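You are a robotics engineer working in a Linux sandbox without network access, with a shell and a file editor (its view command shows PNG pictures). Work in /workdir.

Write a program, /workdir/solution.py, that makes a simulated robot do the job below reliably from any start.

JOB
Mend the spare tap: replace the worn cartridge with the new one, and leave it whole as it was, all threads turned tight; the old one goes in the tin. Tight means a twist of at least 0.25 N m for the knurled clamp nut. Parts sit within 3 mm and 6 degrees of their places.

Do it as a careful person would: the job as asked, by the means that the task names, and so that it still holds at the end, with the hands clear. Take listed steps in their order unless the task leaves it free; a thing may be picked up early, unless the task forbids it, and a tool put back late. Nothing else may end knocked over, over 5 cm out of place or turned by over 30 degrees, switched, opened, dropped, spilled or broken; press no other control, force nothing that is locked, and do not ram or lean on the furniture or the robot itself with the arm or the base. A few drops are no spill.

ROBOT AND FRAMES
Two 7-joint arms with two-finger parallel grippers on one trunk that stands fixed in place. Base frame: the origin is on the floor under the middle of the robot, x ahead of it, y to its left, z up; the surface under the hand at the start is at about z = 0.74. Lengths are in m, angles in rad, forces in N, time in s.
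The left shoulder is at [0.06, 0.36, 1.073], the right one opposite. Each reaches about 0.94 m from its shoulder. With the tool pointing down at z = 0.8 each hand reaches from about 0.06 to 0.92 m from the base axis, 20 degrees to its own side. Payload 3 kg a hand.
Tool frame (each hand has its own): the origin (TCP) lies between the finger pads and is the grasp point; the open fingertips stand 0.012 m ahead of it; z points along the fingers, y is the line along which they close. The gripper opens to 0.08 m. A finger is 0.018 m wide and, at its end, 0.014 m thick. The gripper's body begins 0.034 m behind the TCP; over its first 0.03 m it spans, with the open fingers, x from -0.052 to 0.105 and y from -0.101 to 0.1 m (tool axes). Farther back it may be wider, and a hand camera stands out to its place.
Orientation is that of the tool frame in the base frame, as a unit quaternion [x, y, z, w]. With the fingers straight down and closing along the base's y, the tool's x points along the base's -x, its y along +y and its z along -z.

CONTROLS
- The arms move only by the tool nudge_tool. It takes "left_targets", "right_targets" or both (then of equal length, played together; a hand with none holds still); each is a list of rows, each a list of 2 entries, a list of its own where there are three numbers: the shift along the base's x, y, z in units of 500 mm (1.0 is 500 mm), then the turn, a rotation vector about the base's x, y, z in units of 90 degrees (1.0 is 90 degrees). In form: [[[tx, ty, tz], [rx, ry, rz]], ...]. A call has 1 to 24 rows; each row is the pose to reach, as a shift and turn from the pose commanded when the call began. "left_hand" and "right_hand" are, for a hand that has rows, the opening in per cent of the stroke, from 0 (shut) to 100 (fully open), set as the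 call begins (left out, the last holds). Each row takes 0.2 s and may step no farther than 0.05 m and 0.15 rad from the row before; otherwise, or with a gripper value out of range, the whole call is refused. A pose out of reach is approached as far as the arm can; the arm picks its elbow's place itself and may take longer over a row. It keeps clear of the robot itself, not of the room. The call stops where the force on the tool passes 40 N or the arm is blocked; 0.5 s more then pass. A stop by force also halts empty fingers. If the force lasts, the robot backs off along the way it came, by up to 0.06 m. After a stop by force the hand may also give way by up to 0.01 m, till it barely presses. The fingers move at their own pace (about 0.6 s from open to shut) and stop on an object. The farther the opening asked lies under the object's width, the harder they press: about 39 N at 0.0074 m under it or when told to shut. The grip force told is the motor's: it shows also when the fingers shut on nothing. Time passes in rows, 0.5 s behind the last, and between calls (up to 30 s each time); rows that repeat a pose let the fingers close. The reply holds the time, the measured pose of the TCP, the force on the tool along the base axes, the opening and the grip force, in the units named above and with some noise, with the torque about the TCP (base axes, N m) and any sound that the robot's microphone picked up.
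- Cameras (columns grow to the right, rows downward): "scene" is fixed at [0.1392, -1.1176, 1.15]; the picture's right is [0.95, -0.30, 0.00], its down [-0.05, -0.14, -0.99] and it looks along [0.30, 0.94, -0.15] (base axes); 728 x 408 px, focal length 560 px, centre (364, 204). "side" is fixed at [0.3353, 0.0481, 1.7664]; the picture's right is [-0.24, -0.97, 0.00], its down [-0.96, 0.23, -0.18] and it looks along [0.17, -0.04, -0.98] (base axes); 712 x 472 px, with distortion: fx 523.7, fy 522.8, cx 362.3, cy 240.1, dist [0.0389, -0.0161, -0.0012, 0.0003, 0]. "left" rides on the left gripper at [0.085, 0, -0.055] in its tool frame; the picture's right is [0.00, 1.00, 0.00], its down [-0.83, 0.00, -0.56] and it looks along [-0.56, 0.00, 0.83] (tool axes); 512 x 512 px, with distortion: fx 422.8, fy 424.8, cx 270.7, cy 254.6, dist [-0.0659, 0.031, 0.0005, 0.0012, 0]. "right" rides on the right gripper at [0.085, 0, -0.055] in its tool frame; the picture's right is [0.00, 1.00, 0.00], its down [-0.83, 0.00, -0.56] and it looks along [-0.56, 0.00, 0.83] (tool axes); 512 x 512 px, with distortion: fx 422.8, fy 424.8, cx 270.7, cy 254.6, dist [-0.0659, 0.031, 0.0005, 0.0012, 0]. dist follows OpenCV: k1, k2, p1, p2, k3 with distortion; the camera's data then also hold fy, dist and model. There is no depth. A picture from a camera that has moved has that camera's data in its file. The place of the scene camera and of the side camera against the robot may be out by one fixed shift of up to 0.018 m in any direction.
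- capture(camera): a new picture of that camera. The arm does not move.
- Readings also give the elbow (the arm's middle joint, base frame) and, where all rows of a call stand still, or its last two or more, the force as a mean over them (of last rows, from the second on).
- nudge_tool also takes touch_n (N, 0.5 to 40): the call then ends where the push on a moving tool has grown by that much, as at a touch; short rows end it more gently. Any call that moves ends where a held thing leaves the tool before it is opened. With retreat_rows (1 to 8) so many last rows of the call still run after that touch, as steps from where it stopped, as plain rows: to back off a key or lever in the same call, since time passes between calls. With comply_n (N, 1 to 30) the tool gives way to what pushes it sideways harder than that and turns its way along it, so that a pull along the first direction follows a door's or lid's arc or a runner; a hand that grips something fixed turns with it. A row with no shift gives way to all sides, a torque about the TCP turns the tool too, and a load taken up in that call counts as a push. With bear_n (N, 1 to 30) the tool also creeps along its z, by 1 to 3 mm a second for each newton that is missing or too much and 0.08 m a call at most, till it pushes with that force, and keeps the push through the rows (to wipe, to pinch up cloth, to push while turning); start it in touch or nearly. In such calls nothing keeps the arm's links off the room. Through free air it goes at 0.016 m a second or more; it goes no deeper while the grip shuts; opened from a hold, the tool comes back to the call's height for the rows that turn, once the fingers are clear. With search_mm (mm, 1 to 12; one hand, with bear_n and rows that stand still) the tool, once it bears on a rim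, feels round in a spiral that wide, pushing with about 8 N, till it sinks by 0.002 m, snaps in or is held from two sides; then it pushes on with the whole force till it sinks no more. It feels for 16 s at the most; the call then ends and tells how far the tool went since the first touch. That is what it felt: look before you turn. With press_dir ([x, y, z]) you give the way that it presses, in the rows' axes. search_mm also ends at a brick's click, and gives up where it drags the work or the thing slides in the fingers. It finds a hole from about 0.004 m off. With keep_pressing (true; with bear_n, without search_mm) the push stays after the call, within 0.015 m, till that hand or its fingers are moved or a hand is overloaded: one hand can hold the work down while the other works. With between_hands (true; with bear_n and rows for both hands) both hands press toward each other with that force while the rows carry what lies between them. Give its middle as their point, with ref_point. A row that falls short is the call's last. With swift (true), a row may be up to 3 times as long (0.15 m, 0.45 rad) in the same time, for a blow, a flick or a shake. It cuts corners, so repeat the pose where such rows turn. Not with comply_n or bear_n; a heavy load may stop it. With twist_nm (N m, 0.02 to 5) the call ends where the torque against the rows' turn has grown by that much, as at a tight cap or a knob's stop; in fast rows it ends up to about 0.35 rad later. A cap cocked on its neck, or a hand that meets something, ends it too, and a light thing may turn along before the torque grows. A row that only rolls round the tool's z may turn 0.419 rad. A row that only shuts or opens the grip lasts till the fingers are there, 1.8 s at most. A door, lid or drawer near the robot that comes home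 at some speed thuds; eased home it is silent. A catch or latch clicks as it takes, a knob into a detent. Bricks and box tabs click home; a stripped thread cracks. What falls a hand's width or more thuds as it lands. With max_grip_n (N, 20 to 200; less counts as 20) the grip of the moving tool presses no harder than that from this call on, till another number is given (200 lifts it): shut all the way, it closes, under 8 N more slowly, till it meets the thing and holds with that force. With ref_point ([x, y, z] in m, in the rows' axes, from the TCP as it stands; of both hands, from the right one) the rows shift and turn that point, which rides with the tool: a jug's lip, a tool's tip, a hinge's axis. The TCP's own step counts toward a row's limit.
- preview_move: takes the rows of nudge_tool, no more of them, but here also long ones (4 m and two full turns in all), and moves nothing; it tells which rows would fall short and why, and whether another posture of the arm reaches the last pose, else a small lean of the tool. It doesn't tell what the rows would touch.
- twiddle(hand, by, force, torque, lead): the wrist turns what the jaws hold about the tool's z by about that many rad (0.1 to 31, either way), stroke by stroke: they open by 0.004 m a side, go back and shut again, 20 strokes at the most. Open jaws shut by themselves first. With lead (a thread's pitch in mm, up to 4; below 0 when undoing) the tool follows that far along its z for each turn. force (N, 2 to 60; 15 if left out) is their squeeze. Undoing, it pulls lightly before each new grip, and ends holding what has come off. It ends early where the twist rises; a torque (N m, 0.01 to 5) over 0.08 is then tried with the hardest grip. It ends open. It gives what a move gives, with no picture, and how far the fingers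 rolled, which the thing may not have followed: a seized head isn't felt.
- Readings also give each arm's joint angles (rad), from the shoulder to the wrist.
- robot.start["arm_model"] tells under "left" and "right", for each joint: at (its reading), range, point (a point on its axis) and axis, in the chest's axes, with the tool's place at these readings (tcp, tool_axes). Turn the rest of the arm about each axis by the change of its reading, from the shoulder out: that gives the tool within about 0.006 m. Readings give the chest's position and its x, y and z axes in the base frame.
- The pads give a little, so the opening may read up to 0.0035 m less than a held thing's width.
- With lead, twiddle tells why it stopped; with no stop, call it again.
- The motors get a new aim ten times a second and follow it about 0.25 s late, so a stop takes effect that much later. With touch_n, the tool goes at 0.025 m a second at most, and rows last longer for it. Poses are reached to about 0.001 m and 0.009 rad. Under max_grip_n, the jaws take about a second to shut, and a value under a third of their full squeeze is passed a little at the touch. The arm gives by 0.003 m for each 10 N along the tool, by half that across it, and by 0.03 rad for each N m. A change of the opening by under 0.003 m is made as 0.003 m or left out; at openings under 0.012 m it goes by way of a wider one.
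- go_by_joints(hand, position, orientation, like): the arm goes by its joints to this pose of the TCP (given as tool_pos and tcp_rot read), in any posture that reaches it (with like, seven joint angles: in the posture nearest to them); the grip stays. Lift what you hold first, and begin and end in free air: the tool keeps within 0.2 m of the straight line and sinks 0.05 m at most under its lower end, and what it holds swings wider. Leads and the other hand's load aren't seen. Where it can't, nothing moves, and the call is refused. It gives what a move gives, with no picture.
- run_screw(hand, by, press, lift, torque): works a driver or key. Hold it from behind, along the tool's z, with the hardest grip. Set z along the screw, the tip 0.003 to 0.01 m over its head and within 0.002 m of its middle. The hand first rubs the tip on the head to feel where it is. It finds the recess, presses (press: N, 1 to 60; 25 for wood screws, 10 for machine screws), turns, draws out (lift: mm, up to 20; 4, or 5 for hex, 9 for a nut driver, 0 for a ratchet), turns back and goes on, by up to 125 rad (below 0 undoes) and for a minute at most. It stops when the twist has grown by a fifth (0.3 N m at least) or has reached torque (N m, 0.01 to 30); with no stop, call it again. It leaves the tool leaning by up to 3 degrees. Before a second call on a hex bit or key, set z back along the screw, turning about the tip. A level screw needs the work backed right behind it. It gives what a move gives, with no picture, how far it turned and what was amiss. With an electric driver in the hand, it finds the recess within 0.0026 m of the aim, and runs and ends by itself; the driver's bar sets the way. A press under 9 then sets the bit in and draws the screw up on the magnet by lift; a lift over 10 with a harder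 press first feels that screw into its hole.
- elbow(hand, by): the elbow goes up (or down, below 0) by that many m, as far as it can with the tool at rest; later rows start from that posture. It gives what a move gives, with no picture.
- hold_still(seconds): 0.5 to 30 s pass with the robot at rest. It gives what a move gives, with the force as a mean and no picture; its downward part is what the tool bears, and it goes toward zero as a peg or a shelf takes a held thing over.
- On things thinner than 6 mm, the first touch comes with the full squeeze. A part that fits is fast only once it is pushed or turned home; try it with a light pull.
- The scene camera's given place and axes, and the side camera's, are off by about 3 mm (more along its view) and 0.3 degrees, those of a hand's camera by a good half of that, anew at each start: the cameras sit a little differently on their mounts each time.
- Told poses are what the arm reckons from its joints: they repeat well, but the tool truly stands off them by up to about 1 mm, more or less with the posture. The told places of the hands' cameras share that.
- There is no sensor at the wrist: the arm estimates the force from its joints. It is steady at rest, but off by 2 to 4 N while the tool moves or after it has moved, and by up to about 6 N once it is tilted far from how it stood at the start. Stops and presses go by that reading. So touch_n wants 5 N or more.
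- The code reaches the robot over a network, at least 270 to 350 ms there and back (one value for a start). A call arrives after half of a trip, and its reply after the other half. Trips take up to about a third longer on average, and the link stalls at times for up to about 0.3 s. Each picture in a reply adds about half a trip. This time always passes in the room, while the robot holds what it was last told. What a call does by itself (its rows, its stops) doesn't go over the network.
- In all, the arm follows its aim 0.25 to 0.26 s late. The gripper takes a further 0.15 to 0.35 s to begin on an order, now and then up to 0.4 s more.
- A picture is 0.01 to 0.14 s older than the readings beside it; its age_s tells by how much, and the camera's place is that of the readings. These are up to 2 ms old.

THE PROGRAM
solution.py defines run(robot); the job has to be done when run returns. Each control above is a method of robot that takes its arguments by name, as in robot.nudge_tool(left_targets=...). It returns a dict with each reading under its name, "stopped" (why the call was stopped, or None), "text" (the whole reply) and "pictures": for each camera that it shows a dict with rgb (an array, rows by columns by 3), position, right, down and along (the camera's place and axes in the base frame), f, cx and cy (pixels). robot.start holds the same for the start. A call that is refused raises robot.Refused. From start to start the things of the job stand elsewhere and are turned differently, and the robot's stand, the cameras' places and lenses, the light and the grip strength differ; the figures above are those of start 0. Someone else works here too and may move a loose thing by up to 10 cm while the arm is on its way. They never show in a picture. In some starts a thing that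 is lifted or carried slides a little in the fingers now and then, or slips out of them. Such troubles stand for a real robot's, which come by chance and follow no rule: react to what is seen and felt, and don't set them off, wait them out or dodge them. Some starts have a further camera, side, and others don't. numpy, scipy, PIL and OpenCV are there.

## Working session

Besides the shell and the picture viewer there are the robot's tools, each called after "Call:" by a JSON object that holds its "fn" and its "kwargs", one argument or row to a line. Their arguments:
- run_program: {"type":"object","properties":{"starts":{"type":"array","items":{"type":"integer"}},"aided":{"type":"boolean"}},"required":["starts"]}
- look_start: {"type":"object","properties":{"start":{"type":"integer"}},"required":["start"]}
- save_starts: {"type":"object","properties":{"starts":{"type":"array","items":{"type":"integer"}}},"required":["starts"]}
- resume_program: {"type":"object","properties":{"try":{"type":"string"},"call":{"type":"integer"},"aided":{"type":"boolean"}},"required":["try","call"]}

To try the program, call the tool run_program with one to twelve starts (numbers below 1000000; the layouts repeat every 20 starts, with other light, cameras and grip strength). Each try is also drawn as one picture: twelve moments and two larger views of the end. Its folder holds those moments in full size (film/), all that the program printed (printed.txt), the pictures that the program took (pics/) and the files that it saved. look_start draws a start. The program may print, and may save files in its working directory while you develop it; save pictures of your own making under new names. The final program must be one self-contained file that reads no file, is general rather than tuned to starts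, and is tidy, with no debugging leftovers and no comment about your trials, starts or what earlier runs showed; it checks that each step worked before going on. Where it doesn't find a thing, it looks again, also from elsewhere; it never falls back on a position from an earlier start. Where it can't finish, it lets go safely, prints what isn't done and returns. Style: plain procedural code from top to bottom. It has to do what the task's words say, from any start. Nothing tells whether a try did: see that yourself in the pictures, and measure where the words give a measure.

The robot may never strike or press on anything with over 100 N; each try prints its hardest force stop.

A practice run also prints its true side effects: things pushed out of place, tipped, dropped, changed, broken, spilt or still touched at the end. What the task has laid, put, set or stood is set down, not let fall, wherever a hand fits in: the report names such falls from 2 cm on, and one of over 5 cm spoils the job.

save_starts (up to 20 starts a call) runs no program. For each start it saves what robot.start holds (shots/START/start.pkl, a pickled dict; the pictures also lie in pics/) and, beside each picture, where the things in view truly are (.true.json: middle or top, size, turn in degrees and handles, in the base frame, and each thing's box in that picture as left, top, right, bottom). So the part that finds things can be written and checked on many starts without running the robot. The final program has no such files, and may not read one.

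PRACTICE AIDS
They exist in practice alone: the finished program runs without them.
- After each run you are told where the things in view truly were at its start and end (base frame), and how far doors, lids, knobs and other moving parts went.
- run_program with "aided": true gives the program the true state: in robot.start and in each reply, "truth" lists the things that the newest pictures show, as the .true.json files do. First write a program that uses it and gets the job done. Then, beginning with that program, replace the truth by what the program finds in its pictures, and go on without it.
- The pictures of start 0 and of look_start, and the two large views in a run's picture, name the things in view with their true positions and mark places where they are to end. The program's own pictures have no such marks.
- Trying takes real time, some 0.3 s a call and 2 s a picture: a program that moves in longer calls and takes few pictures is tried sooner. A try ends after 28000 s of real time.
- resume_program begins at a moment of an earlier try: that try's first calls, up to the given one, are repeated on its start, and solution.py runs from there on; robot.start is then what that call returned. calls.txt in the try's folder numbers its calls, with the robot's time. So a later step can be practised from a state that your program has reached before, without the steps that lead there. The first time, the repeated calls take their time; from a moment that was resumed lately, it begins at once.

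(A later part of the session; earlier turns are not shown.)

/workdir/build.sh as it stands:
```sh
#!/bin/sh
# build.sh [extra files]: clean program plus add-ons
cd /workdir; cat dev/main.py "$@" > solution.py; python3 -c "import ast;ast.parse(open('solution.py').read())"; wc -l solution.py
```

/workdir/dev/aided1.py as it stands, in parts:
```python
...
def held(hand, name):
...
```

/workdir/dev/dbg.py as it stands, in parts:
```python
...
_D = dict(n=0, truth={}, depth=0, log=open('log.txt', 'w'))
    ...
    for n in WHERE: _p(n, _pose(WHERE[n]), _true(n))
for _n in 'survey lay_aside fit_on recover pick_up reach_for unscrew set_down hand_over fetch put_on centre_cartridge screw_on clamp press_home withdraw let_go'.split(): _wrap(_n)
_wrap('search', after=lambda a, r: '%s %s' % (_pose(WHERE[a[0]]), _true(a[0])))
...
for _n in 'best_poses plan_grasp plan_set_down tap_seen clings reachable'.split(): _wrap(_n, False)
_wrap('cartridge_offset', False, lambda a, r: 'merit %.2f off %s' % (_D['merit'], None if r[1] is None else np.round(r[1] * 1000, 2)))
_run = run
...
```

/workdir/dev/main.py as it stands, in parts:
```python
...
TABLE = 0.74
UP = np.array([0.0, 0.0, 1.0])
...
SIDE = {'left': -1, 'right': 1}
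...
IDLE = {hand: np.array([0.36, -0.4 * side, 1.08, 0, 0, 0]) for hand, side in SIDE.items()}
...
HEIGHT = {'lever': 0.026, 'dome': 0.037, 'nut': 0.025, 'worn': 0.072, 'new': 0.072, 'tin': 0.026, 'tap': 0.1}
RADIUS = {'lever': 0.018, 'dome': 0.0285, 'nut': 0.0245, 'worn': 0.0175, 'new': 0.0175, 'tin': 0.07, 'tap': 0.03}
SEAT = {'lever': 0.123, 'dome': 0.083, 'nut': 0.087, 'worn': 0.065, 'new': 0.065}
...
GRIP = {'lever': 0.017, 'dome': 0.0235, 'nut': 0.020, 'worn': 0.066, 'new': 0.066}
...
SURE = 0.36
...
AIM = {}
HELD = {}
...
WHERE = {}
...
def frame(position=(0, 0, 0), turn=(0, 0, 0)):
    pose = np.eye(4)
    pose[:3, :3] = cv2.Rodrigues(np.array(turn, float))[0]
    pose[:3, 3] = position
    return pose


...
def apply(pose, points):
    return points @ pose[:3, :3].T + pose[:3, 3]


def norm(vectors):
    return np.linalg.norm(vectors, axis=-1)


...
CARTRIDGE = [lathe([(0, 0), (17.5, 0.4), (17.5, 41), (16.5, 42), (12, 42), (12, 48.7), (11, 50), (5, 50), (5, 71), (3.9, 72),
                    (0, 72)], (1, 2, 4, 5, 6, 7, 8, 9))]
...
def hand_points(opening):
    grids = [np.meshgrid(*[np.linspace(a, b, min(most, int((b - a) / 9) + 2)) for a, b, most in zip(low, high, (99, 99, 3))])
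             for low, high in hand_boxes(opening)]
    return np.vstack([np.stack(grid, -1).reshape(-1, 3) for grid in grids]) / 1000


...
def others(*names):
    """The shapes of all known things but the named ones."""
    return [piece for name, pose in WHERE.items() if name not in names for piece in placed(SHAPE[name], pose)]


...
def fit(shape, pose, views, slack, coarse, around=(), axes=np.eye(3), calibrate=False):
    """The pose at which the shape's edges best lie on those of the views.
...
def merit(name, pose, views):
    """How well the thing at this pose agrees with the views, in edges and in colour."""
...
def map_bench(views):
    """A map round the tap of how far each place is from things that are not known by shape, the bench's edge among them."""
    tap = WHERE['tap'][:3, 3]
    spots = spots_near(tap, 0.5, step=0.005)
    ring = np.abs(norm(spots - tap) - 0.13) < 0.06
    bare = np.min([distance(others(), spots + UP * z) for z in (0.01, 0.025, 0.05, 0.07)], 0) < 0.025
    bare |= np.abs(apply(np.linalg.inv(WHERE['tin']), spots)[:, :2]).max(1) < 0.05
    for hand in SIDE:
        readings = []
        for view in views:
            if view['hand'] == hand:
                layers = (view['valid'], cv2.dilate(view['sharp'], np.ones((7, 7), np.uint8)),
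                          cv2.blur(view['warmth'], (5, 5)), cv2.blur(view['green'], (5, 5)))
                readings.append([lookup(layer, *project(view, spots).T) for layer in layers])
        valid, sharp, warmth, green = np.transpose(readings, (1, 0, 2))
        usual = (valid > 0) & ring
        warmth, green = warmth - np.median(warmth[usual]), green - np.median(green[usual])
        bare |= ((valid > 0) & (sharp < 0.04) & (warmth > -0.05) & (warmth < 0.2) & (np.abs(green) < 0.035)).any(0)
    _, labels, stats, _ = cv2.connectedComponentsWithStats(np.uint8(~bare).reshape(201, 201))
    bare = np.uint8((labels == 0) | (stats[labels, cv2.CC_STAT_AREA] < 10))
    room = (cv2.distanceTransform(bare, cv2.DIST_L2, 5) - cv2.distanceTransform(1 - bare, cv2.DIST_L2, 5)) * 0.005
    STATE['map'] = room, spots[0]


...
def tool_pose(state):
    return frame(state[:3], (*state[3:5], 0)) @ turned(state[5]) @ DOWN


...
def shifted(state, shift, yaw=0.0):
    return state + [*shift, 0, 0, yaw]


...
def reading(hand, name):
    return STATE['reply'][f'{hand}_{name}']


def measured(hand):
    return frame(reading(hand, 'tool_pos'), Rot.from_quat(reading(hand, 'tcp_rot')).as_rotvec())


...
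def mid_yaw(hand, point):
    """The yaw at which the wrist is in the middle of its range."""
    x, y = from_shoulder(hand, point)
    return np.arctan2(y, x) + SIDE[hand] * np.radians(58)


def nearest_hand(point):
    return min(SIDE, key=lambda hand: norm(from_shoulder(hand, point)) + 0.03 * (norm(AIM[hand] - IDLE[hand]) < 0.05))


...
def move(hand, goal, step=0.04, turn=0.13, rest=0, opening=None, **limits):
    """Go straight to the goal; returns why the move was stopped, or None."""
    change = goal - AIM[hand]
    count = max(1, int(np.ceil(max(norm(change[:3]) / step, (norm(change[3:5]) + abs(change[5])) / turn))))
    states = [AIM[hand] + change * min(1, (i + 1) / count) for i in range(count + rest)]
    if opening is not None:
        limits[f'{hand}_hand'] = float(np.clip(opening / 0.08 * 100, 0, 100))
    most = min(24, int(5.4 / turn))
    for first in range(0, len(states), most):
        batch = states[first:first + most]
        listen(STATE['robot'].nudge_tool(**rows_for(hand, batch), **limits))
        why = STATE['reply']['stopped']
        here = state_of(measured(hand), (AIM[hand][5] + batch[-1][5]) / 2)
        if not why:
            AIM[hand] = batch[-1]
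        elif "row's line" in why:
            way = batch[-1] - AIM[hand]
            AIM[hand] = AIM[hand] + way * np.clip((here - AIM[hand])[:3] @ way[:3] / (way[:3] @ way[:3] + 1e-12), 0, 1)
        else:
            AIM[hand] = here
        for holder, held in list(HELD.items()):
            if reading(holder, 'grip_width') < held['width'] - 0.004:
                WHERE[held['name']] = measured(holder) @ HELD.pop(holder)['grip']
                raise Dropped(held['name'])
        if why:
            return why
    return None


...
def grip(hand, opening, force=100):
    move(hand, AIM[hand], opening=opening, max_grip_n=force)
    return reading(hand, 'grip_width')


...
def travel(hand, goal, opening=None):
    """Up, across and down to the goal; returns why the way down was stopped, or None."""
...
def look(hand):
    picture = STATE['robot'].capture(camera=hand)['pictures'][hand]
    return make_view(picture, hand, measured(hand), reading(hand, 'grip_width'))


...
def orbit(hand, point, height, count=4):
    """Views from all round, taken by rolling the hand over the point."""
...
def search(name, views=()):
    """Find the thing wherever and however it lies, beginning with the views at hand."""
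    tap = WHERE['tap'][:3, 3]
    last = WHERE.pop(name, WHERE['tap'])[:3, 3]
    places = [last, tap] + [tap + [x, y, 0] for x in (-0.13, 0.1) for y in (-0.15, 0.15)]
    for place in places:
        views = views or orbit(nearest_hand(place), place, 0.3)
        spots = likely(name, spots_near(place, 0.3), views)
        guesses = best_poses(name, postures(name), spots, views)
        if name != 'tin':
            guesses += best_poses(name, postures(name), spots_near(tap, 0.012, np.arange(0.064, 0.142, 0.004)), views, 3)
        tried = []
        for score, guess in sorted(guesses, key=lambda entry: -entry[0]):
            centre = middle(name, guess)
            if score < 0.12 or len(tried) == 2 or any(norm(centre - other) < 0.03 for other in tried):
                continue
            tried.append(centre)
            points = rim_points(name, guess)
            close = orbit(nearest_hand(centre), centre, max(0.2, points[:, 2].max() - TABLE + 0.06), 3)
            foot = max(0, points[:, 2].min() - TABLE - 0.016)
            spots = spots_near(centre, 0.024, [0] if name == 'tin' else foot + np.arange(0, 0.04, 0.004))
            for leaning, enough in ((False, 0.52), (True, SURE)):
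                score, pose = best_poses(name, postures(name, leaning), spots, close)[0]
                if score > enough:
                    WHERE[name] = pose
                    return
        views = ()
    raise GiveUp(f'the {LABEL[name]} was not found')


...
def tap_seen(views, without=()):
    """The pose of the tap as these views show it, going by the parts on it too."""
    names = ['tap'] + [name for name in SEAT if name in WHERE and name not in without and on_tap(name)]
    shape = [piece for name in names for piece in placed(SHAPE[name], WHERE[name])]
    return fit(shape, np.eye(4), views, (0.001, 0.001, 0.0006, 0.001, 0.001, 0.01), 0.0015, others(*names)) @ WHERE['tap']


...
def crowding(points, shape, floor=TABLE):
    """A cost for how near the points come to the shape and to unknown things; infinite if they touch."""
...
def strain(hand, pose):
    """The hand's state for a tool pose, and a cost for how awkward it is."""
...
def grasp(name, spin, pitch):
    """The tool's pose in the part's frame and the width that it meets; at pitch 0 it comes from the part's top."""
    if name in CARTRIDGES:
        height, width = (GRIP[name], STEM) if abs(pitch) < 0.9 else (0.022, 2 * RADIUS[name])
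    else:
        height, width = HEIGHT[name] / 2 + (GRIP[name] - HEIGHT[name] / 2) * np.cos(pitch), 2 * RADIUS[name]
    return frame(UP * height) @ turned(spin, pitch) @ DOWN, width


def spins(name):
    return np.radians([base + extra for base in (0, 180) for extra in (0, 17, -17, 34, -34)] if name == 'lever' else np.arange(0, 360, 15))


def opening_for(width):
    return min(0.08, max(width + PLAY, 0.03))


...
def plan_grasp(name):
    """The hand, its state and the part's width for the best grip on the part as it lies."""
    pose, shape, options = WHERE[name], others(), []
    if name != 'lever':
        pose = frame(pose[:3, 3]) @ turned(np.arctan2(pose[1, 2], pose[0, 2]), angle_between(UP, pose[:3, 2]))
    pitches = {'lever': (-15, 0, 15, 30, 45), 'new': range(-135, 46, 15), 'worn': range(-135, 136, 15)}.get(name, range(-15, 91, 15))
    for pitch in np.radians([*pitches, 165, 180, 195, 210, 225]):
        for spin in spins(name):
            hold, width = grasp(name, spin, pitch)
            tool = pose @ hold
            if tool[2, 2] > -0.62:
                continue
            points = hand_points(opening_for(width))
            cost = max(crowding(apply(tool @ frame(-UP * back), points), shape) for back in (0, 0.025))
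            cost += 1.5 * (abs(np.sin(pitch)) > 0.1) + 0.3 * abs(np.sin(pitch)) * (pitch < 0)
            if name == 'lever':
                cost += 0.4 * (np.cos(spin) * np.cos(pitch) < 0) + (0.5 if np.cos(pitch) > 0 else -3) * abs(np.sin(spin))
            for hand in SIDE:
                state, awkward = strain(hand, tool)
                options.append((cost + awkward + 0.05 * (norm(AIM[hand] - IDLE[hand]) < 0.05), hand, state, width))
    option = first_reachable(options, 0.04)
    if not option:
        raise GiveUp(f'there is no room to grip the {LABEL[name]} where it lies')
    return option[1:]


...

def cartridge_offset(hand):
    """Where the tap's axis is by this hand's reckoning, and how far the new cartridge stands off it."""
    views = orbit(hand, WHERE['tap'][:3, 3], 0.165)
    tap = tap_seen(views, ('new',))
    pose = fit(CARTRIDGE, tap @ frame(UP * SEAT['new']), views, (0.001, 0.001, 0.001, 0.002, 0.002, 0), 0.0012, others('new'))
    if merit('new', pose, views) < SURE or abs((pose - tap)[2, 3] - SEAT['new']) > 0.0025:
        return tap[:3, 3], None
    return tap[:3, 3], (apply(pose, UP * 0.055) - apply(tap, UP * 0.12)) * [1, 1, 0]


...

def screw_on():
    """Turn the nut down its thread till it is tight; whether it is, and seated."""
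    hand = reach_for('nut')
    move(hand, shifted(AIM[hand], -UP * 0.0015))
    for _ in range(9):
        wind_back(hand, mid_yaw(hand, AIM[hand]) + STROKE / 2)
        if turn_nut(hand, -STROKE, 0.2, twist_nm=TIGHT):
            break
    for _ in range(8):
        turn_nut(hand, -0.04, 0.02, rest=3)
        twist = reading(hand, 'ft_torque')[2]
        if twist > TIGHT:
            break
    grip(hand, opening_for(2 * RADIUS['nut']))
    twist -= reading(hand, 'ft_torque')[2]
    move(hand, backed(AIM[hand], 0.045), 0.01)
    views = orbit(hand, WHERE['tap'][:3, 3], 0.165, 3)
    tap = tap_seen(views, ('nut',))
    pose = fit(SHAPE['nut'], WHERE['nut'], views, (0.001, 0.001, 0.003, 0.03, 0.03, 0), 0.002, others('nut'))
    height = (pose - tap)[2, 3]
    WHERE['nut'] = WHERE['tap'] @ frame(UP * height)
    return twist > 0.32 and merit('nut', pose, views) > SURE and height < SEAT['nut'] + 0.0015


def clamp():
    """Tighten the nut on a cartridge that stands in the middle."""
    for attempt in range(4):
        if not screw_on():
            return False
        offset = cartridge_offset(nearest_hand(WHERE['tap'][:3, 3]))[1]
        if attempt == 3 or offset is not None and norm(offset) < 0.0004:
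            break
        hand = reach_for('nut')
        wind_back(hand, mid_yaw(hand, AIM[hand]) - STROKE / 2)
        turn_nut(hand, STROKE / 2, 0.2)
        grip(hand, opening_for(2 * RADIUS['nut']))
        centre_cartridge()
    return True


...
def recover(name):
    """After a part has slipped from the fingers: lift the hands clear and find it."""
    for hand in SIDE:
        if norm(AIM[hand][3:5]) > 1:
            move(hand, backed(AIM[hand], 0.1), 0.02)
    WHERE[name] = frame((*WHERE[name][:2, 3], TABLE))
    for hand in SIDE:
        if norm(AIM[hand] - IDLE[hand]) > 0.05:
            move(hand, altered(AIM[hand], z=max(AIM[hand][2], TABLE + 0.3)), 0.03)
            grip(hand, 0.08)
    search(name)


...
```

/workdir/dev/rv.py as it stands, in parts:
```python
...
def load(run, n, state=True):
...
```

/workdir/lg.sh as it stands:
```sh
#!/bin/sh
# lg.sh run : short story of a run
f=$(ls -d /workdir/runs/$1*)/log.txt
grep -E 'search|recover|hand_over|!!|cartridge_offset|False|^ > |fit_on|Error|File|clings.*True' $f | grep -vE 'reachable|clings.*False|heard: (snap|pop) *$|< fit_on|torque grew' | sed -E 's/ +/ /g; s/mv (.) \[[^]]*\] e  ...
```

Call:
{"fn": "run_program", "kwargs": {
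  "starts": [4,5,6,8],
  "aided": true
}}

```text
start 4: the program ran to its end; ended at 1140 s after 671 calls; force stops 0; side effects: none; picture: runs/024_start4/film.png
truly, at the start (base frame, m): new cartridge middle [0.489, -0.05, 0.776], turned -16.0 degrees; dome cover middle [0.533, 0.05, 0.842], turned -90.0 degrees; spare tap lever middle [0.5, 0.05, 0.876], turned -90.0 degrees; scrap tray top [0.598, -0.085, 0.744], turned -90.0 degrees; swivel spout middle [0.48, 0.332, 0.825], turned -90.0 degrees; filter housing middle [0.623, 0.34, 0.798], turned -90.0 degrees; filter housing middle [0.623, 0.43, 0.798], turned -90.0 degrees; spout holder middle [0.498, 0.332, 0.751], turned -90.0 degrees; centring ring middle [0.383, 0.344, 0.746], turned -90.0 degrees; brown pizza box left lid wing middle [0.578, -0.39, 0.741], turned to 0.0 degrees (shut 90.0, open 0.0); tin middle [0.598, -0.085, 0.753], turned -90.0 degrees; brown pizza box lid flap middle [0.685, -0.281, 0.741], turned to 0.0 degrees (shut 90.0, open 0.0); filter housing middle [0.623, 0.52, 0.798], turned -90.0 degrees; centring ring middle [0.383, 0.422, 0.746], turned -90.0 degrees; brown pizza box lid middle [0.685, -0.393, 0.741], turned to 0.0 degrees (shut 90.0, open 0.0)
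truly, at the end (base frame, m): new cartridge middle [0.533, 0.05, 0.841], turned -18.0 degrees; dome cover middle [0.533, 0.05, 0.842], turned -85.0 degrees; spare tap lever middle [0.5, 0.05, 0.876], turned -90.0 degrees; worn cartridge middle [0.599, -0.085, 0.78], turned -100.0 degrees; scrap tray top [0.598, -0.085, 0.744], turned -90.0 degrees; swivel spout middle [0.48, 0.332, 0.825], turned -90.0 degrees; centring ring middle [0.383, 0.422, 0.746], turned -90.0 degrees; centring ring middle [0.383, 0.344, 0.746], turned -90.0 degrees; centring ring middle [0.383, 0.5, 0.746], turned -90.0 degrees; spout holder middle [0.498, 0.332, 0.751], turned -90.0 degrees; filter housing middle [0.623, 0.43, 0.798], turned -90.0 degrees; filter housing middle [0.623, 0.34, 0.798], turned -90.0 degrees; filter base middle [0.503, 0.56, 0.763], turned -90.0 degrees; housing seal middle [0.383, 0.601, 0.743], turned -90.0 degrees; filter housing middle [0.623, 0.52, 0.798], turned -90.0 degrees; brown pizza box left lid wing middle [0.578, -0.39, 0.741], turned to 0.0 degrees (shut 90.0, open 0.0)
truly, parts that move: brown pizza box left lid wing turns from 90 (shut) to 0 (open) degrees: 0 at the start, 0 to 0 on the way, 0 at the end; brown pizza box lid flap turns from 90 (shut) to 0 (open) degrees: 0 at the start, 0 to 0 on the way, 0 at the end; brown pizza box lid turns from 90 (shut) to 0 (open) degrees: 0 at the start, 0 to 0 on the way, 0 at the end; brown pizza box left back ear turns from 90 (shut) to 0 (open) degrees: 0 at the start, 0 to 0 on the way, 0 at the end; brown pizza box right lid wing turns from 90 (shut) to 0 (open) degrees: 0 at the start, 0 to 0 on the way, 0 at the end
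The tap is mended, and the worn cartridge is in the tin.

start 5: the program ran to its end; ended at 613 s after 330 calls; force stops 0; side effects: none; picture: runs/024_start5/film.png
truly, at the start (base frame, m): new cartridge middle [0.347, -0.05, 0.776], turned 147.0 degrees; dome cover middle [0.533, 0.0, 0.842], turned -90.0 degrees; spare tap lever middle [0.5, 0.0, 0.876], turned -90.0 degrees; scrap tray top [0.534, 0.119, 0.744], turned -168.0 degrees; swivel spout middle [0.48, 0.282, 0.825], turned -90.0 degrees; filter housing middle [0.623, 0.29, 0.798], turned -90.0 degrees; filter housing middle [0.623, 0.38, 0.798], turned -90.0 degrees; spout holder middle [0.498, 0.282, 0.751], turned -90.0 degrees; tin middle [0.534, 0.119, 0.753], turned -168.0 degrees; filter housing middle [0.623, 0.47, 0.798], turned -90.0 degrees; centring ring middle [0.383, 0.294, 0.746], turned -90.0 degrees; leaflet middle [0.772, -0.006, 0.873], turned -86.0 degrees; centring ring middle [0.383, 0.372, 0.746], turned -90.0 degrees; filter base middle [0.503, 0.51, 0.763], turned -90.0 degrees
truly, at the end (base frame, m): new cartridge middle [0.533, 0.0, 0.841], turned 147.0 degrees; knurled clamp nut middle [0.533, 0.0, 0.839], turned -143.0 degrees; dome cover middle [0.533, 0.0, 0.842], turned -87.0 degrees; spare tap lever middle [0.5, 0.0, 0.876], turned -90.0 degrees; worn cartridge middle [0.535, 0.121, 0.78], turned -102.0 degrees; scrap tray top [0.534, 0.119, 0.744], turned -168.0 degrees; swivel spout middle [0.48, 0.282, 0.825], turned -90.0 degrees; centring ring middle [0.383, 0.372, 0.746], turned -90.0 degrees; centring ring middle [0.383, 0.45, 0.746], turned -90.0 degrees; centring ring middle [0.383, 0.294, 0.746], turned -90.0 degrees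; housing seal middle [0.383, 0.551, 0.743], turned -90.0 degrees; filter base middle [0.503, 0.51, 0.763], turned -90.0 degrees; filter housing middle [0.623, 0.38, 0.798], turned -90.0 degrees; spout holder middle [0.498, 0.282, 0.751], turned -90.0 degrees; filter housing middle [0.623, 0.47, 0.798], turned -90.0 degrees; filter housing middle [0.623, 0.29, 0.798], turned -90.0 degrees
truly, parts that move: brown pizza box left lid wing turns from 90 (shut) to 0 (open) degrees: 0 at the start, 0 to 0 on the way, 0 at the end; brown pizza box left back ear turns from 90 (shut) to 0 (open) degrees: 0 at the start, 0 to 0 on the way, 0 at the end; brown pizza box lid flap turns from 90 (shut) to 0 (open) degrees: 0 at the start, 0 to 0 on the way, 0 at the end; brown pizza box lid turns from 90 (shut) to 0 (open) degrees: 0 at the start, 0 to 0 on the way, 0 at the end; brown pizza box right lid wing turns from 90 (shut) to 0 (open) degrees: 0 at the start, 0 to 0 on the way, 0 at the end
The tap is mended, and the worn cartridge is in the tin.

start 6: the program ran to its end; ended at 740 s after 423 calls; force stops 0; side effects: none; picture: runs/024_start6/film.png
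truly, at the start (base frame, m): new cartridge middle [0.631, -0.012, 0.776], turned -133.0 degrees; dome cover middle [0.533, -0.1, 0.842], turned -90.0 degrees; spare tap lever middle [0.5, -0.1, 0.876], turned -90.0 degrees; scrap tray top [0.598, -0.235, 0.744], turned -90.0 degrees; swivel spout middle [0.48, 0.182, 0.825], turned -90.0 degrees; tin middle [0.598, -0.235, 0.753], turned -90.0 degrees; brown pizza box lid flap middle [0.685, -0.431, 0.741], turned to 0.0 degrees (shut 90.0, open 0.0); brown pizza box left lid wing middle [0.579, -0.54, 0.741], turned to 0.0 degrees (shut 90.0, open 0.0); centring ring middle [0.383, 0.194, 0.746], turned -90.0 degrees; spout holder middle [0.498, 0.182, 0.751], turned -90.0 degrees; filter housing middle [0.623, 0.19, 0.798], turned -90.0 degrees; brown pizza box lid middle [0.685, -0.543, 0.741], turned to 0.0 degrees (shut 90.0, open 0.0); centring ring middle [0.383, 0.272, 0.746], turned -90.0 degrees; filter housing middle [0.623, 0.28, 0.798], turned -90.0 degrees; brown pizza box right lid wing middle [0.792, -0.54, 0.741], turned to 0.0 degrees (shut 90.0, open 0.0)
truly, at the end (base frame, m): new cartridge middle [0.533, -0.1, 0.841], turned -129.0 degrees; dome cover middle [0.533, -0.1, 0.842], turned -98.0 degrees; spare tap lever middle [0.5, -0.1, 0.876], turned -90.0 degrees; worn cartridge middle [0.597, -0.234, 0.78], turned -98.0 degrees; scrap tray top [0.598, -0.235, 0.744], turned -90.0 degrees; centring ring middle [0.383, 0.35, 0.746], turned -90.0 degrees; housing seal middle [0.383, 0.451, 0.743], turned -90.0 degrees; filter base middle [0.503, 0.41, 0.763], turned -90.0 degrees; centring ring middle [0.383, 0.272, 0.746], turned -90.0 degrees; swivel spout middle [0.48, 0.182, 0.825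], turned -90.0 degrees; housing seal middle [0.383, 0.538, 0.743], turned -90.0 degrees; filter housing middle [0.623, 0.37, 0.798], turned -90.0 degrees; centring ring middle [0.383, 0.194, 0.746], turned -90.0 degrees; filter housing middle [0.623, 0.28, 0.798], turned -90.0 degrees; carbon cartridge middle [0.623, 0.487, 0.795], turned -90.0 degrees; housing seal middle [0.383, 0.625, 0.743], turned -90.0 degrees
truly, parts that move: brown pizza box lid flap turns from 90 (shut) to 0 (open) degrees: 0 at the start, 0 to 0 on the way, 0 at the end; brown pizza box left lid wing turns from 90 (shut) to 0 (open) degrees: 0 at the start, 0 to 0 on the way, 0 at the end; brown pizza box lid turns from 90 (shut) to 0 (open) degrees: 0 at the start, 0 to 0 on the way, 0 at the end; brown pizza box right lid wing turns from 90 (shut) to 0 (open) degrees: 0 at the start, 0 to 0 on the way, 0 at the end
The tap is mended, and the worn cartridge is in the tin.

start 8: the program ran to its end; ended at 833 s after 453 calls; force stops 0; side effects: none; picture: runs/024_start8/film.png
truly, at the start (base frame, m): new cartridge middle [0.564, 0.115, 0.776], turned -42.0 degrees; dome cover middle [0.483, 0.05, 0.842], turned -90.0 degrees; spare tap lever middle [0.45, 0.05, 0.876], turned -90.0 degrees; scrap tray top [0.429, 0.219, 0.744], turned -115.0 degrees; swivel spout middle [0.43, 0.332, 0.825], turned -90.0 degrees; filter housing middle [0.573, 0.34, 0.798], turned -90.0 degrees; filter housing middle [0.573, 0.43, 0.798], turned -90.0 degrees; spout holder middle [0.448, 0.332, 0.751], turned -90.0 degrees; filter housing middle [0.573, 0.52, 0.798], turned -90.0 degrees; centring ring middle [0.333, 0.344, 0.746], turned -90.0 degrees; centring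 ring middle [0.333, 0.422, 0.746], turned -90.0 degrees; tin middle [0.429, 0.219, 0.753], turned -115.0 degrees; brown pizza box lid flap middle [0.635, -0.281, 0.741], turned to 0.0 degrees (shut 90.0, open 0.0); centring ring middle [0.333, 0.5, 0.746], turned -90.0 degrees; filter base middle [0.453, 0.56, 0.763], turned -90.0 degrees; brown pizza box left lid wing middle [0.528, -0.39, 0.741], turned to 0.0 degrees (shut 90.0, open 0.0)
truly, at the end (base frame, m): new cartridge middle [0.483, 0.05, 0.841], turned -42.0 degrees; dome cover middle [0.483, 0.05, 0.842], turned -83.0 degrees; spare tap lever middle [0.45, 0.05, 0.876], turned -89.0 degrees; worn cartridge middle [0.43, 0.218, 0.78], turned -83.0 degrees; scrap tray top [0.429, 0.219, 0.744], turned -115.0 degrees; swivel spout middle [0.43, 0.332, 0.825], turned -90.0 degrees; centring ring middle [0.333, 0.422, 0.746], turned -90.0 degrees; centring ring middle [0.333, 0.344, 0.746], turned -90.0 degrees; filter housing middle [0.573, 0.43, 0.798], turned -90.0 degrees; centring ring middle [0.333, 0.5, 0.746], turned -90.0 degrees; filter housing middle [0.573, 0.34, 0.798], turned -90.0 degrees; spout holder middle [0.448, 0.332, 0.751], turned -90.0 degrees; filter housing middle [0.573, 0.52, 0.798], turned -90.0 degrees; filter base middle [0.453, 0.56, 0.763], turned -90.0 degrees; brown pizza box left lid wing middle [0.528, -0.39, 0.741], turned to 0.0 degrees (shut 90.0, open 0.0); tin middle [0.429, 0.219, 0.753], turned -115.0 degrees
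truly, parts that move: brown pizza box lid flap turns from 90 (shut) to 0 (open) degrees: 0 at the start, 0 to 0 on the way, 0 at the end; brown pizza box left lid wing turns from 90 (shut) to 0 (open) degrees: 0 at the start, 0 to 0 on the way, 0 at the end; brown pizza box lid turns from 90 (shut) to 0 (open) degrees: 0 at the start, 0 to 0 on the way, 0 at the end; brown pizza box left side turns from 90 (shut) to 0 (open) degrees: 0 at the start, 0 to 0 on the way, 0 at the end; brown pizza box back wall turns from 90 (shut) to 0 (open) degrees: -0 at the start, -0 to -0 on the way, -0 at the end; brown pizza box right lid wing turns from 90 (shut) to 0 (open) degrees: 0 at the start, 0 to 0 on the way, 0 at the end; brown pizza box left back ear turns from 90 (shut) to 0 (open) degrees: 0 at the start, 0 to 0 on the way, 0 at the end
The tap is mended, and the worn cartridge is in the tin.
```

```bash
cd /workdir; for s in 4 5 6 8; do echo "== $s"; ./lg.sh 024_start$s; done
```

```text
== 4
 > survey t=0
 > lay_aside lever t=56
 > lay_aside dome t=101
 > lay_aside nut t=138
 > lay_aside worn t=230
 > fit_on new t=261
 = cartridge_offset left -> [[0.5335 0.0498 0.7402], [ 0.0001 -0.0008 -0. ]] merit 0.67 off [ 0.11 -0.76 -0. ] 
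 = cartridge_offset left -> [[0.5334 0.0497 0.74 ], [ 0.0002 -0.0008 0. ]] merit 0.68 off [ 0.19 -0.79 0. ] 
 = cartridge_offset left -> [[0.5333 0.0498 0.7401], [ 0.0003 -0.0006 0. ]] merit 0.66 off [ 0.34 -0.62 0. ] 
 = cartridge_offset left -> [[0.5332 0.0497 0.7401], [ 0.0004 -0.0005 0. ]] merit 0.66 off [ 0.39 -0.54 0. ] 
 = cartridge_offset left -> [[0.5333 0.0499 0.7402], [ 0.0004 -0.0004 -0. ]] merit 0.69 off [ 0.35 -0.37 -0. ] 
 = cartridge_offset left -> [[0.5332 0.0498 0.7403], [ 0.0007 -0.0007 -0. ]] merit 0.65 off [ 0.67 -0.69 -0. ] 
 > fit_on nut t=507
 = cartridge_offset left -> [[0.5333 0.0498 0.7404], [ 0.0006 -0.0006 -0. ]] merit 0.50 off [ 0.58 -0.62 -0. ] 
 = cartridge_offset left -> [[0.5334 0.0498 0.7396], [ 0.0005 -0.0006 0. ]] merit 0.50 off [ 0.55 -0.62 0. ] 
 = cartridge_offset left -> [[0.5333 0.0497 0.7394], [ 0.0006 -0.0006 0. ]] merit 0.48 off [ 0.59 -0.57 0. ] 
 = cartridge_offset left -> [[0.5335 0.0498 0.7395], [ 0.0006 -0.0006 0. ]] merit 0.48 off [ 0.55 -0.63 0. ] cpu 1.1
 = cartridge_offset left -> [[0.5335 0.0497 0.7395], [ 0.0005 -0.0005 0. ]] merit 0.47 off [ 0.49 -0.46 0. ] 
 = cartridge_offset left -> [[0.5333 0.0499 0.7395], [ 0.0005 -0.0005 0. ]] merit 0.50 off [ 0.48 -0.5 0. ] 
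 = cartridge_offset left -> [[0.5334 0.0497 0.7394], [ 0.0006 -0.0005 0. ]] merit 0.48 off [ 0.55 -0.54 0. ] 
 = cartridge_offset left -> [[0.5335 0.0499 0.7402], [ 0.0005 -0.0004 -0. ]] merit 0.49 off [ 0.47 -0.43 -0. ] 
 = cartridge_offset left -> [[0.5332 0.0499 0.7397], [ 0.0005 -0.0004 0. ]] merit 0.49 off [ 0.46 -0.42 0. ] cpu 1.1
 = cartridge_offset left -> [[0.5334 0.0498 0.7396], [ 0.0002 -0.0002 0. ]] merit 0.48 off [ 0.17 -0.16 0. ] cpu 1.2
 = cartridge_offset left -> [[0.5334 0.0498 0.7401], [ 0.0002 -0.0002 -0. ]] merit 0.51 off [ 0.19 -0.18 -0. ] cpu 1.0
 > fit_on dome t=1004
 > fit_on lever t=1070
 > withdraw t=1128
== 5
 > survey t=0
 > lay_aside lever t=58
 > lay_aside dome t=104
 > lay_aside nut t=142
 > lay_aside worn t=235
 > fit_on new t=270
 = cartridge_offset right -> [[ 0.533 -0.0003 0.7399], [-0. 0.0001 -0. ]] merit 0.68 off [-0.01 0.11 -0. ] 
 > fit_on nut t=320
 = cartridge_offset left -> [[0.5338 0.0003 0.74 ], [-0. 0. -0.]] merit 0.51 off [-0.02 0.05 -0. ] 
 > fit_on dome t=468
 > fit_on lever t=542
 > withdraw t=600
== 6
 > survey t=0
 > lay_aside lever t=57
 > lay_aside dome t=103
 > lay_aside nut t=139
 > lay_aside worn t=229
 > fit_on new t=261
 mv r F [0.6, 0.8, 0.5] Tz 0.12 w 0.0 j7 -0.688 !! heard: thud stopped in row 4 (right hand): the held thing left the tool; the commanded pose is now the measured one
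 !! Dropped in put_on: new
 > recover new t=281
 > search new t=284
 < search -> None [ 0.63 -0.013 0.7396] tilt 0.0 yaw 0.0 TRUE [0.63, -0.013, 0.776] foot 0.740 tilt 0 yaw -39.0 cpu 4.0
 < recover -> None cpu 4.0
 = cartridge_offset right -> [[ 0.5328 -0.1005 0.7401], [ 0.0001 -0.0004 -0. ]] merit 0.68 off [ 0.13 -0.37 -0. ] 
 = cartridge_offset right -> [[ 0.5327 -0.1003 0.7402], [ 0.0001 -0.0003 -0. ]] merit 0.68 off [ 0.09 -0.26 -0. ] 
 = cartridge_offset right -> [[ 0.5327 -0.1003 0.7399], [ 0.0001 -0.0003 -0. ]] merit 0.68 off [ 0.11 -0.3 -0. ] 
 = cartridge_offset right -> [[ 0.5328 -0.1004 0.74 ], [ 0.0001 -0.0002 -0. ]] merit 0.68 off [ 0.12 -0.24 -0. ] cpu 1.0
 > fit_on nut t=463
 = cartridge_offset right -> [[ 0.5327 -0.1004 0.7401], [ 0. -0.0002 -0. ]] merit 0.54 off [ 0.03 -0.15 -0. ] 
 > fit_on dome t=599
 > fit_on lever t=669
 > withdraw t=728
== 8
 > survey t=0
 > lay_aside lever t=58
 > lay_aside dome t=103
 > lay_aside nut t=140
 > lay_aside worn t=235
 > fit_on new t=271
 = cartridge_offset left -> [[0.4821 0.0507 0.7397], [ 0.0002 0.0001 -0. ]] merit 0.72 off [ 0.25 0.14 -0. ] 
 = cartridge_offset left -> [[0.4821 0.0505 0.7394], [-0.0003 -0.0002 0. ]] merit 0.72 off [-0.29 -0.22 0. ] 
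 = cartridge_offset left -> [[0.4821 0.0505 0.7397], [-0.0005 -0.0003 -0. ]] merit 0.72 off [-0.51 -0.35 -0. ] 
 = cartridge_offset left -> [[0.4821 0.0506 0.7396], [-0.0003 -0.0004 -0. ]] merit 0.72 off [-0.34 -0.37 -0. ] 
 = cartridge_offset left -> [[0.4821 0.0506 0.7397], [-0.0003 -0.0003 -0. ]] merit 0.69 off [-0.27 -0.28 -0. ] 
 = cartridge_offset left -> [[0.4822 0.0507 0.7398], [-0.0003 -0.0003 -0. ]] merit 0.70 off [-0.32 -0.29 -0. ] 
 > fit_on nut t=523
 = cartridge_offset left -> [[0.4821 0.0506 0.7398], [-0.0001 -0.0002 -0. ]] merit 0.51 off [-0.05 -0.24 -0. ] 
 > fit_on dome t=655
 > fit_on lever t=717
 = track lever -> False v95 merit 0.02 [0.3518 0.0798 0.7399] tilt 0.0 yaw -39.4 TRUE [0.366, 0.03, 0.753] foot 0.740 tilt 0 yaw -32.0 
 > search lever t=732
 < search -> None [0.3928 0.0125 0.74 ] tilt 0.0 yaw -32.1 TRUE [0.366, 0.03, 0.753] foot 0.740 tilt 0 yaw -32.0 cpu 15.5
 > withdraw t=821
```

```bash
cd /workdir; cat > /tmp/t1.py <<'E'
import sys,re; sys.path.insert(0,'/workdir/dev')
from rv import *
from main import *
for run in ('024_start4','024_start8','024_start6'):
    L=open(glob.glob('/workdir/runs/%s/log.txt'%run)[0]).read()
    sets=re.findall(r'tap_seen \[v(\d+), v\d+, v\d+, v(\d+)\]',L)
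    for a,b in sets[::2]:
        vs=[load(run,n) for n in range(int(a),int(b)+1)]
        def off(views):
            tap = tap_seen(views, ('new',))
            pose = fit(CARTRIDGE, tap @ frame(UP * SEAT['new']), views, (0.001, 0.001, 0.001, 0.002, 0.002, 0), 0.0012, others('new'))
            return (apply(pose, UP * 0.055) - apply(tap, UP * 0.12)) * [1, 1, 0]*1000
        o=off(vs)
        print(run,a,np.round(o[:2],2),' lateral err',[round(float((off([v])-o)@v['tool'][:3,1]),2) for v in vs],' fwd err',[round(float((off([v])-o)@v['tool'][:3,0]),2) for v in vs])
E
python3 /tmp/t1.py; grep -c . runs/024_start4/log.txt; grep look_in_hand runs/024_start[48]/log.txt | sed -E 's/.*look_in_hand (left|right).*(merit.*)TRUE.*/\1 \2/' | head -50
```

```text
024_start4 48 [ 0.11 -0.76]  lateral err [0.08, -0.13, -0.13, 0.06]  fwd err [-0.51, 0.12, -0.44, -0.29]
024_start4 56 [ 0.34 -0.62]  lateral err [0.03, -0.12, -0.09, 0.12]  fwd err [-0.4, -0.29, 0.27, -0.46]
024_start4 64 [ 0.35 -0.37]  lateral err [0.08, -0.11, -0.16, 0.07]  fwd err [-0.44, -0.47, 0.14, -0.4]
024_start4 85 [ 0.58 -0.62]  lateral err [0.05, -0.13, -0.07, 0.12]  fwd err [-0.62, -0.11, -0.47, -0.63]
024_start4 95 [ 0.59 -0.57]  lateral err [0.16, 0.0, -0.23, 0.09]  fwd err [-0.8, -0.46, -0.02, -0.59]
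024_start4 103 [ 0.49 -0.46]  lateral err [0.14, 0.09, -0.16, 0.01]  fwd err [-0.82, -0.49, -0.18, -0.72]
024_start4 111 [ 0.55 -0.54]  lateral err [0.13, 0.04, -0.18, 0.01]  fwd err [-0.76, -0.48, -0.07, -0.71]
024_start4 126 [ 0.46 -0.42]  lateral err [0.03, -0.17, 0.03, 0.11]  fwd err [-0.74, -0.08, -0.54, -0.74]
024_start4 139 [ 0.19 -0.18]  lateral err [0.03, -0.1, -0.17, 0.1]  fwd err [-0.82, -0.49, -0.09, -0.53]
024_start8 48 [0.25 0.14]  lateral err [0.14, -0.04, -0.15, -0.09]  fwd err [-0.11, -0.49, 0.09, -0.39]
024_start8 56 [-0.51 -0.35]  lateral err [-0.02, -0.02, 0.0, 0.04]  fwd err [-0.39, -0.02, -0.3, -0.14]
024_start8 64 [-0.27 -0.28]  lateral err [-0.07, -0.09, -0.04, 0.04]  fwd err [-0.42, -0.09, -0.34, -0.1]
024_start8 82 [-0.05 -0.24]  lateral err [0.12, 0.05, -0.17, -0.09]  fwd err [-0.62, 0.03, -0.24, -0.49]
024_start6 58 [ 0.13 -0.37]  lateral err [0.09, 0.02, 0.08, 0.07]  fwd err [-0.03, -0.46, 0.06, -0.24]
024_start6 66 [ 0.11 -0.3 ]  lateral err [0.04, 0.06, 0.05, 0.04]  fwd err [0.05, -0.6, -0.13, -0.27]
024_start6 85 [ 0.03 -0.15]  lateral err [0.16, -0.01, -0.02, -0.04]  fwd err [-0.29, -0.23, -0.49, -0.35]
765
left merit [0.53, 0.53] grip [ 0.2 -0.8 17. ] pitch -0.2 
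left merit [0.55, 0.56] grip [-0.6 -0.3 16.8] pitch 0.3 
left merit [0.57, 0.57] grip [-1.7 -0.3 17.2] pitch 0.8 
left merit [0.5, 0.22] grip [ 0.6 -0.  23.5] pitch 0.3 
left merit [0.47, 0.11] grip [ 0.1 -0.2 23.5] pitch 0.6 
left merit [0.6, 0.21] grip [ 0.6 -0.1 23.2] pitch 0.4 
left merit [0.58, 0.33] grip [ 0.4 -0.7 20.4] pitch 0.5 
left merit [0.59, 0.25] grip [-0.6 -0.2 20.2] pitch 0.6 
left merit [0.59, 0.31] grip [-0.3 -0.1 20.1] pitch 0.2 
left merit [0.65, 0.43] grip [ 0.4 -0.6 65.7] pitch 0.3 
left merit [0.56, 0.39] grip [-0.1 -0.2 65.2] pitch 0.7 
left merit [0.57, 0.38] grip [-0.4 -0.3 65.4] pitch 0.8 
right merit [0.64, 0.64] grip [ 0.3 -0.1 64.8] pitch 0.3 
right merit [0.6, 0.61] grip [ 0.4 -0.5 65.1] pitch 0.1 
right merit [0.61, 0.36] grip [ 0.1  0.1 65.1] pitch 0.1 
right merit [0.54, 0.31] grip [ 1.7 -0.3 65.2] pitch -1.6 
left merit [0.61, 0.37] grip [ 0.2 -0.3 19.5] pitch 0.3 
left merit [0.55, 0.15] grip [-0.  -0.1 19.5] pitch 0.2 
left merit [0.57, 0.35] grip [ 0.  -0.2 19.8] pitch 0.2 
left merit [0.57, 0.17] grip [-0.  -0.1 19.7] pitch 0.2 
left merit [0.57, 0.17] grip [-0.1  0.1 19.6] pitch 0.2 
left merit [0.59, 0.59] grip [ 0.5 -0.1 20. ] pitch 0.1 
left merit [0.5, 0.16] grip [-0.4  0.9 23. ] pitch 0.1 
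left merit [0.53, 0.14] grip [-0.   0.9 22.7] pitch 0.1 
left merit [0.54, 0.16] grip [-0.7  0.8 22.9] pitch 0.0 
left merit [0.61, 0.13] grip [-0.3  0.9 22.9] pitch -0.0 
left merit [0.53, 0.53] grip [ 0.4 -0.3 17. ] pitch -0.1 
left merit [0.57, 0.57] grip [ 1.1 -0.6 16.9] pitch -0.0 
left merit [0.57, 0.57] grip [ 0.9 -0.3 16.8] pitch -0.1 
left merit [0.56, 0.56] grip [ 0.8 -0.7 17. ] pitch 0.0 
left merit [0.5, 0.5] grip [ 0.6  0.1 17. ] pitch 0.6 
left merit [0.59, 0.59] grip [-0.1 -0.1 17.1] pitch 0.4 
left merit [0.57, 0.56] grip [-0.5 -0.3 17.3] pitch 0.7 
left merit [0.54, 0.21] grip [ 0.1 -0.6 23.6] pitch 0.2 
left merit [0.49, 0.12] grip [ 0.1 -0.3 23.9] pitch 0.1 
left merit [0.61, 0.19] grip [ 0.1 -0.6 23.8] pitch -0.0 
left merit [0.59, 0.59] grip [ 2.3  0.5 20.3] pitch -0.0 
left merit [0.52, 0.11] grip [ 1.1 -0.4 20.2] pitch -0.0 
left merit [0.58, 0.34] grip [ 1.1 -0.4 20.1] pitch 0.1 
left merit [0.63, 0.41] grip [-0.  -0.2 65.9] pitch 0.2 
left merit [0.46, 0.35] grip [-2.3 -0.3 65.3] pitch 2.9 
left merit [0.5, 0.34] grip [-1.7 -0.6 65. ] pitch 2.8 
left merit [0.61, 0.4] grip [-0.4 -0.2 65.9] pitch 0.5 
left merit [0.62, 0.38] grip [-0.1 -0.2 65.9] pitch 0.2 
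left merit [0.62, 0.39] grip [ 0.  -0.6 65.5] pitch 0.1 
left merit [0.45, 0.33] grip [ 1.3 -0.5 66. ] pitch -1.9 
left merit [0.51, 0.34] grip [ 0.3 -0.5 19.8] pitch 0.1 
left merit [0.58, 0.15] grip [ 0.6 -0.5 19.4] pitch 0.1 
left merit [0.59, 0.48] grip [ 0.9 -0.5 19.6] pitch 0.5 
left merit [0.38, 0.09] grip [-0.4 -0.3 23.5] pitch 0.2 
```

```bash
cd /workdir; python3 - <<'E'
s=open('dev/main.py').read()
a=s.index("def cartridge_offset(hand):"); b=s.index("def screw_on():")
s=s[:a]+'''def cartridge_offset(views):
    """How far the new cartridge's stem stands off the tap's axis, or None if it is not seen seated there."""
    tap = tap_seen(views, ('new',))
    pose = fit(CARTRIDGE, tap @ frame(UP * SEAT['new']), views, (0.001, 0.001, 0.001, 0.002, 0.002, 0), 0.0012, others('new'))
    if merit('new', pose, views) < SURE or abs((pose - tap)[2, 3] - SEAT['new']) > 0.0025:
        return None
    return (apply(pose, UP * 0.055) - apply(tap, UP * 0.12)) * [1, 1, 0]


def pinch_to_middle(hand, yaw):
    """Shift the loose cartridge to the middle of its bore, in the one direction in which the fingers close at this yaw."""
    goal = np.array([*WHERE['tap'][:2, 3], TABLE + SEAT['new'] + GRIP['new'], 0, 0, yaw])
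    if travel(hand, goal, 0.022):
        return
    closing, target = tool_pose(goal)[:3, 1], goal[:3]
    for attempt in range(6):
        view = look(hand)
        offset = cartridge_offset([view])
        if offset is None or abs(offset @ closing) < 0.00013:
            return
        target = target - 0.8 * offset if attempt else tap_seen([view], ('new',))[:3, 3]
        for _ in range(12):
            miss = (target - measured(hand)[:3, 3]) @ closing
            if abs(miss) < 0.0001:
                break
            move(hand, shifted(AIM[hand], 0.6 * miss * closing), rest=1)
        grip(hand, 0, 20)
        grip(hand, 0.022)


def centre_cartridge():
    """Stand the loose cartridge in the middle of its bore, where the lever will fit it; false if it is not seated there."""
    tap = WHERE['tap'][:3, 3]
    hand = nearest_hand(tap)
    for _ in range(3):
        offset = cartridge_offset(orbit(hand, tap, 0.165))
        if offset is None or norm(offset) < 0.00025:
            return offset is not None
        for side in (1, -1):
            pinch_to_middle(hand, mid_yaw(hand, tap) + side * np.pi / 4)
    return True


'''+s[b:]
s=s.replace("""    for attempt in range(4):
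        if not screw_on():
            return False
        offset = cartridge_offset(nearest_hand(WHERE['tap'][:3, 3]))[1]
""","""    tap = WHERE['tap'][:3, 3]
    for attempt in range(4):
        if not screw_on():
            return False
        offset = cartridge_offset(orbit(nearest_hand(tap), tap, 0.165))
""")
s=s.replace("last = WHERE.pop(name, WHERE['tap'])[:3, 3]","last = WHERE.get(name, WHERE['tap'])[:3, 3]")
s=s.replace("""                WHERE[held['name']] = measured(holder) @ HELD.pop(holder)['grip']
""","""                WHERE[HELD.pop(holder)['name']] = frame((*reading(holder, 'tool_pos')[:2], TABLE))
""")
s=s.replace("""    WHERE[name] = frame((*WHERE[name][:2, 3], TABLE))
""","")
s=s.replace("""    else:
        height, width = HEIGHT[name] / 2 + (GRIP[name] - HEIGHT[name] / 2) * np.cos(pitch), 2 * RADIUS[name]
""","""    elif name == 'lever' and abs(np.cos(spin)) < 0.1:
        height, width = 0.006, 2 * RADIUS[name]
    else:
        height, width = HEIGHT[name] / 2 + (GRIP[name] - HEIGHT[name] / 2) * np.cos(pitch), 2 * RADIUS[name]
""")
s=s.replace("""    for pitch in np.radians([*pitches, 165, 180, 195, 210, 225]):
        for spin in spins(name):
            hold, width = grasp(name, spin, pitch)
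            tool = pose @ hold
            if tool[2, 2] > -0.62:
                continue
            points = hand_points(opening_for(width))
            cost = max(crowding(apply(tool @ frame(-UP * back), points), shape) for back in (0, 0.025))
            cost += 1.5 * (abs(np.sin(pitch)) > 0.1) + 0.3 * abs(np.sin(pitch)) * (pitch < 0)
            if name == 'lever':
                cost += 0.4 * (np.cos(spin) * np.cos(pitch) < 0) + (0.5 if np.cos(pitch) > 0 else -3) * abs(np.sin(spin))
            for hand in SIDE:
                state, awkward = strain(hand, tool)
                options.append((cost + awkward + 0.05 * (norm(AIM[hand] - IDLE[hand]) < 0.05), hand, state, width))
""","""    angles = [(spin, pitch) for spin in spins(name) for pitch in (*pitches, 165, 180, 195, 210, 225)]
    angles += [(spin, pitch) for spin in (90, -90) for pitch in (60, 75)] * (name == 'lever')
    for spin, pitch in np.radians(angles):
        hold, width = grasp(name, spin, pitch)
        tool = pose @ hold
        if tool[2, 2] > -0.62:
            continue
        points = hand_points(opening_for(width))
        cost = max(crowding(apply(tool @ frame(-UP * back), points), shape) for back in (0, 0.025))
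        cost += 1.5 * (abs(np.sin(pitch)) > 0.1) + 0.3 * abs(np.sin(pitch)) * (pitch < 0)
        if name == 'lever':
            cost += 0.4 * (np.cos(spin) * np.cos(pitch) < 0) + (0.5 if np.cos(pitch) > 0 else -3) * abs(np.sin(spin))
        for hand in SIDE:
            state, awkward = strain(hand, tool)
            options.append((cost + awkward + 0.05 * (norm(AIM[hand] - IDLE[hand]) < 0.05), hand, state, width))
""")
s=s.replace("""    return np.radians([base + extra for base in (0, 180) for extra in (0, 17, -17, 34, -34)] if name == 'lever' else np.arange(0, 360, 15))""",
"""    return [base + extra for base in (0, 180) for extra in (0, 17, -17, 34, -34)] if name == 'lever' else range(0, 360, 15)""")
s=s.replace("""    for spin in spins(name):
        hold, width = grasp(name, spin, 0)""","""    for spin in np.radians(spins(name)):
        hold, width = grasp(name, spin, 0)""")
open('dev/main.py','w').write(s)
d=open('dev/dbg.py').read()
d=d.replace("""lambda a, r: 'merit %.2f off %s' % (_D['merit'], None if r[1] is None else np.round(r[1] * 1000, 2)))""","""lambda a, r: 'merit %.2f off %s lat %s' % (_D['merit'], None if r is None else np.round(r[:2] * 1000, 2), None if r is None else np.round(r @ a[0][0]['tool'][:3, 1] * 1000, 2)))""")
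d=d.replace("centre_cartridge screw_on","centre_cartridge pinch_to_middle screw_on")
open('dev/dbg.py','w').write(d)
E
./build.sh dev/dbg.py
```

```text
1397 solution.py
```

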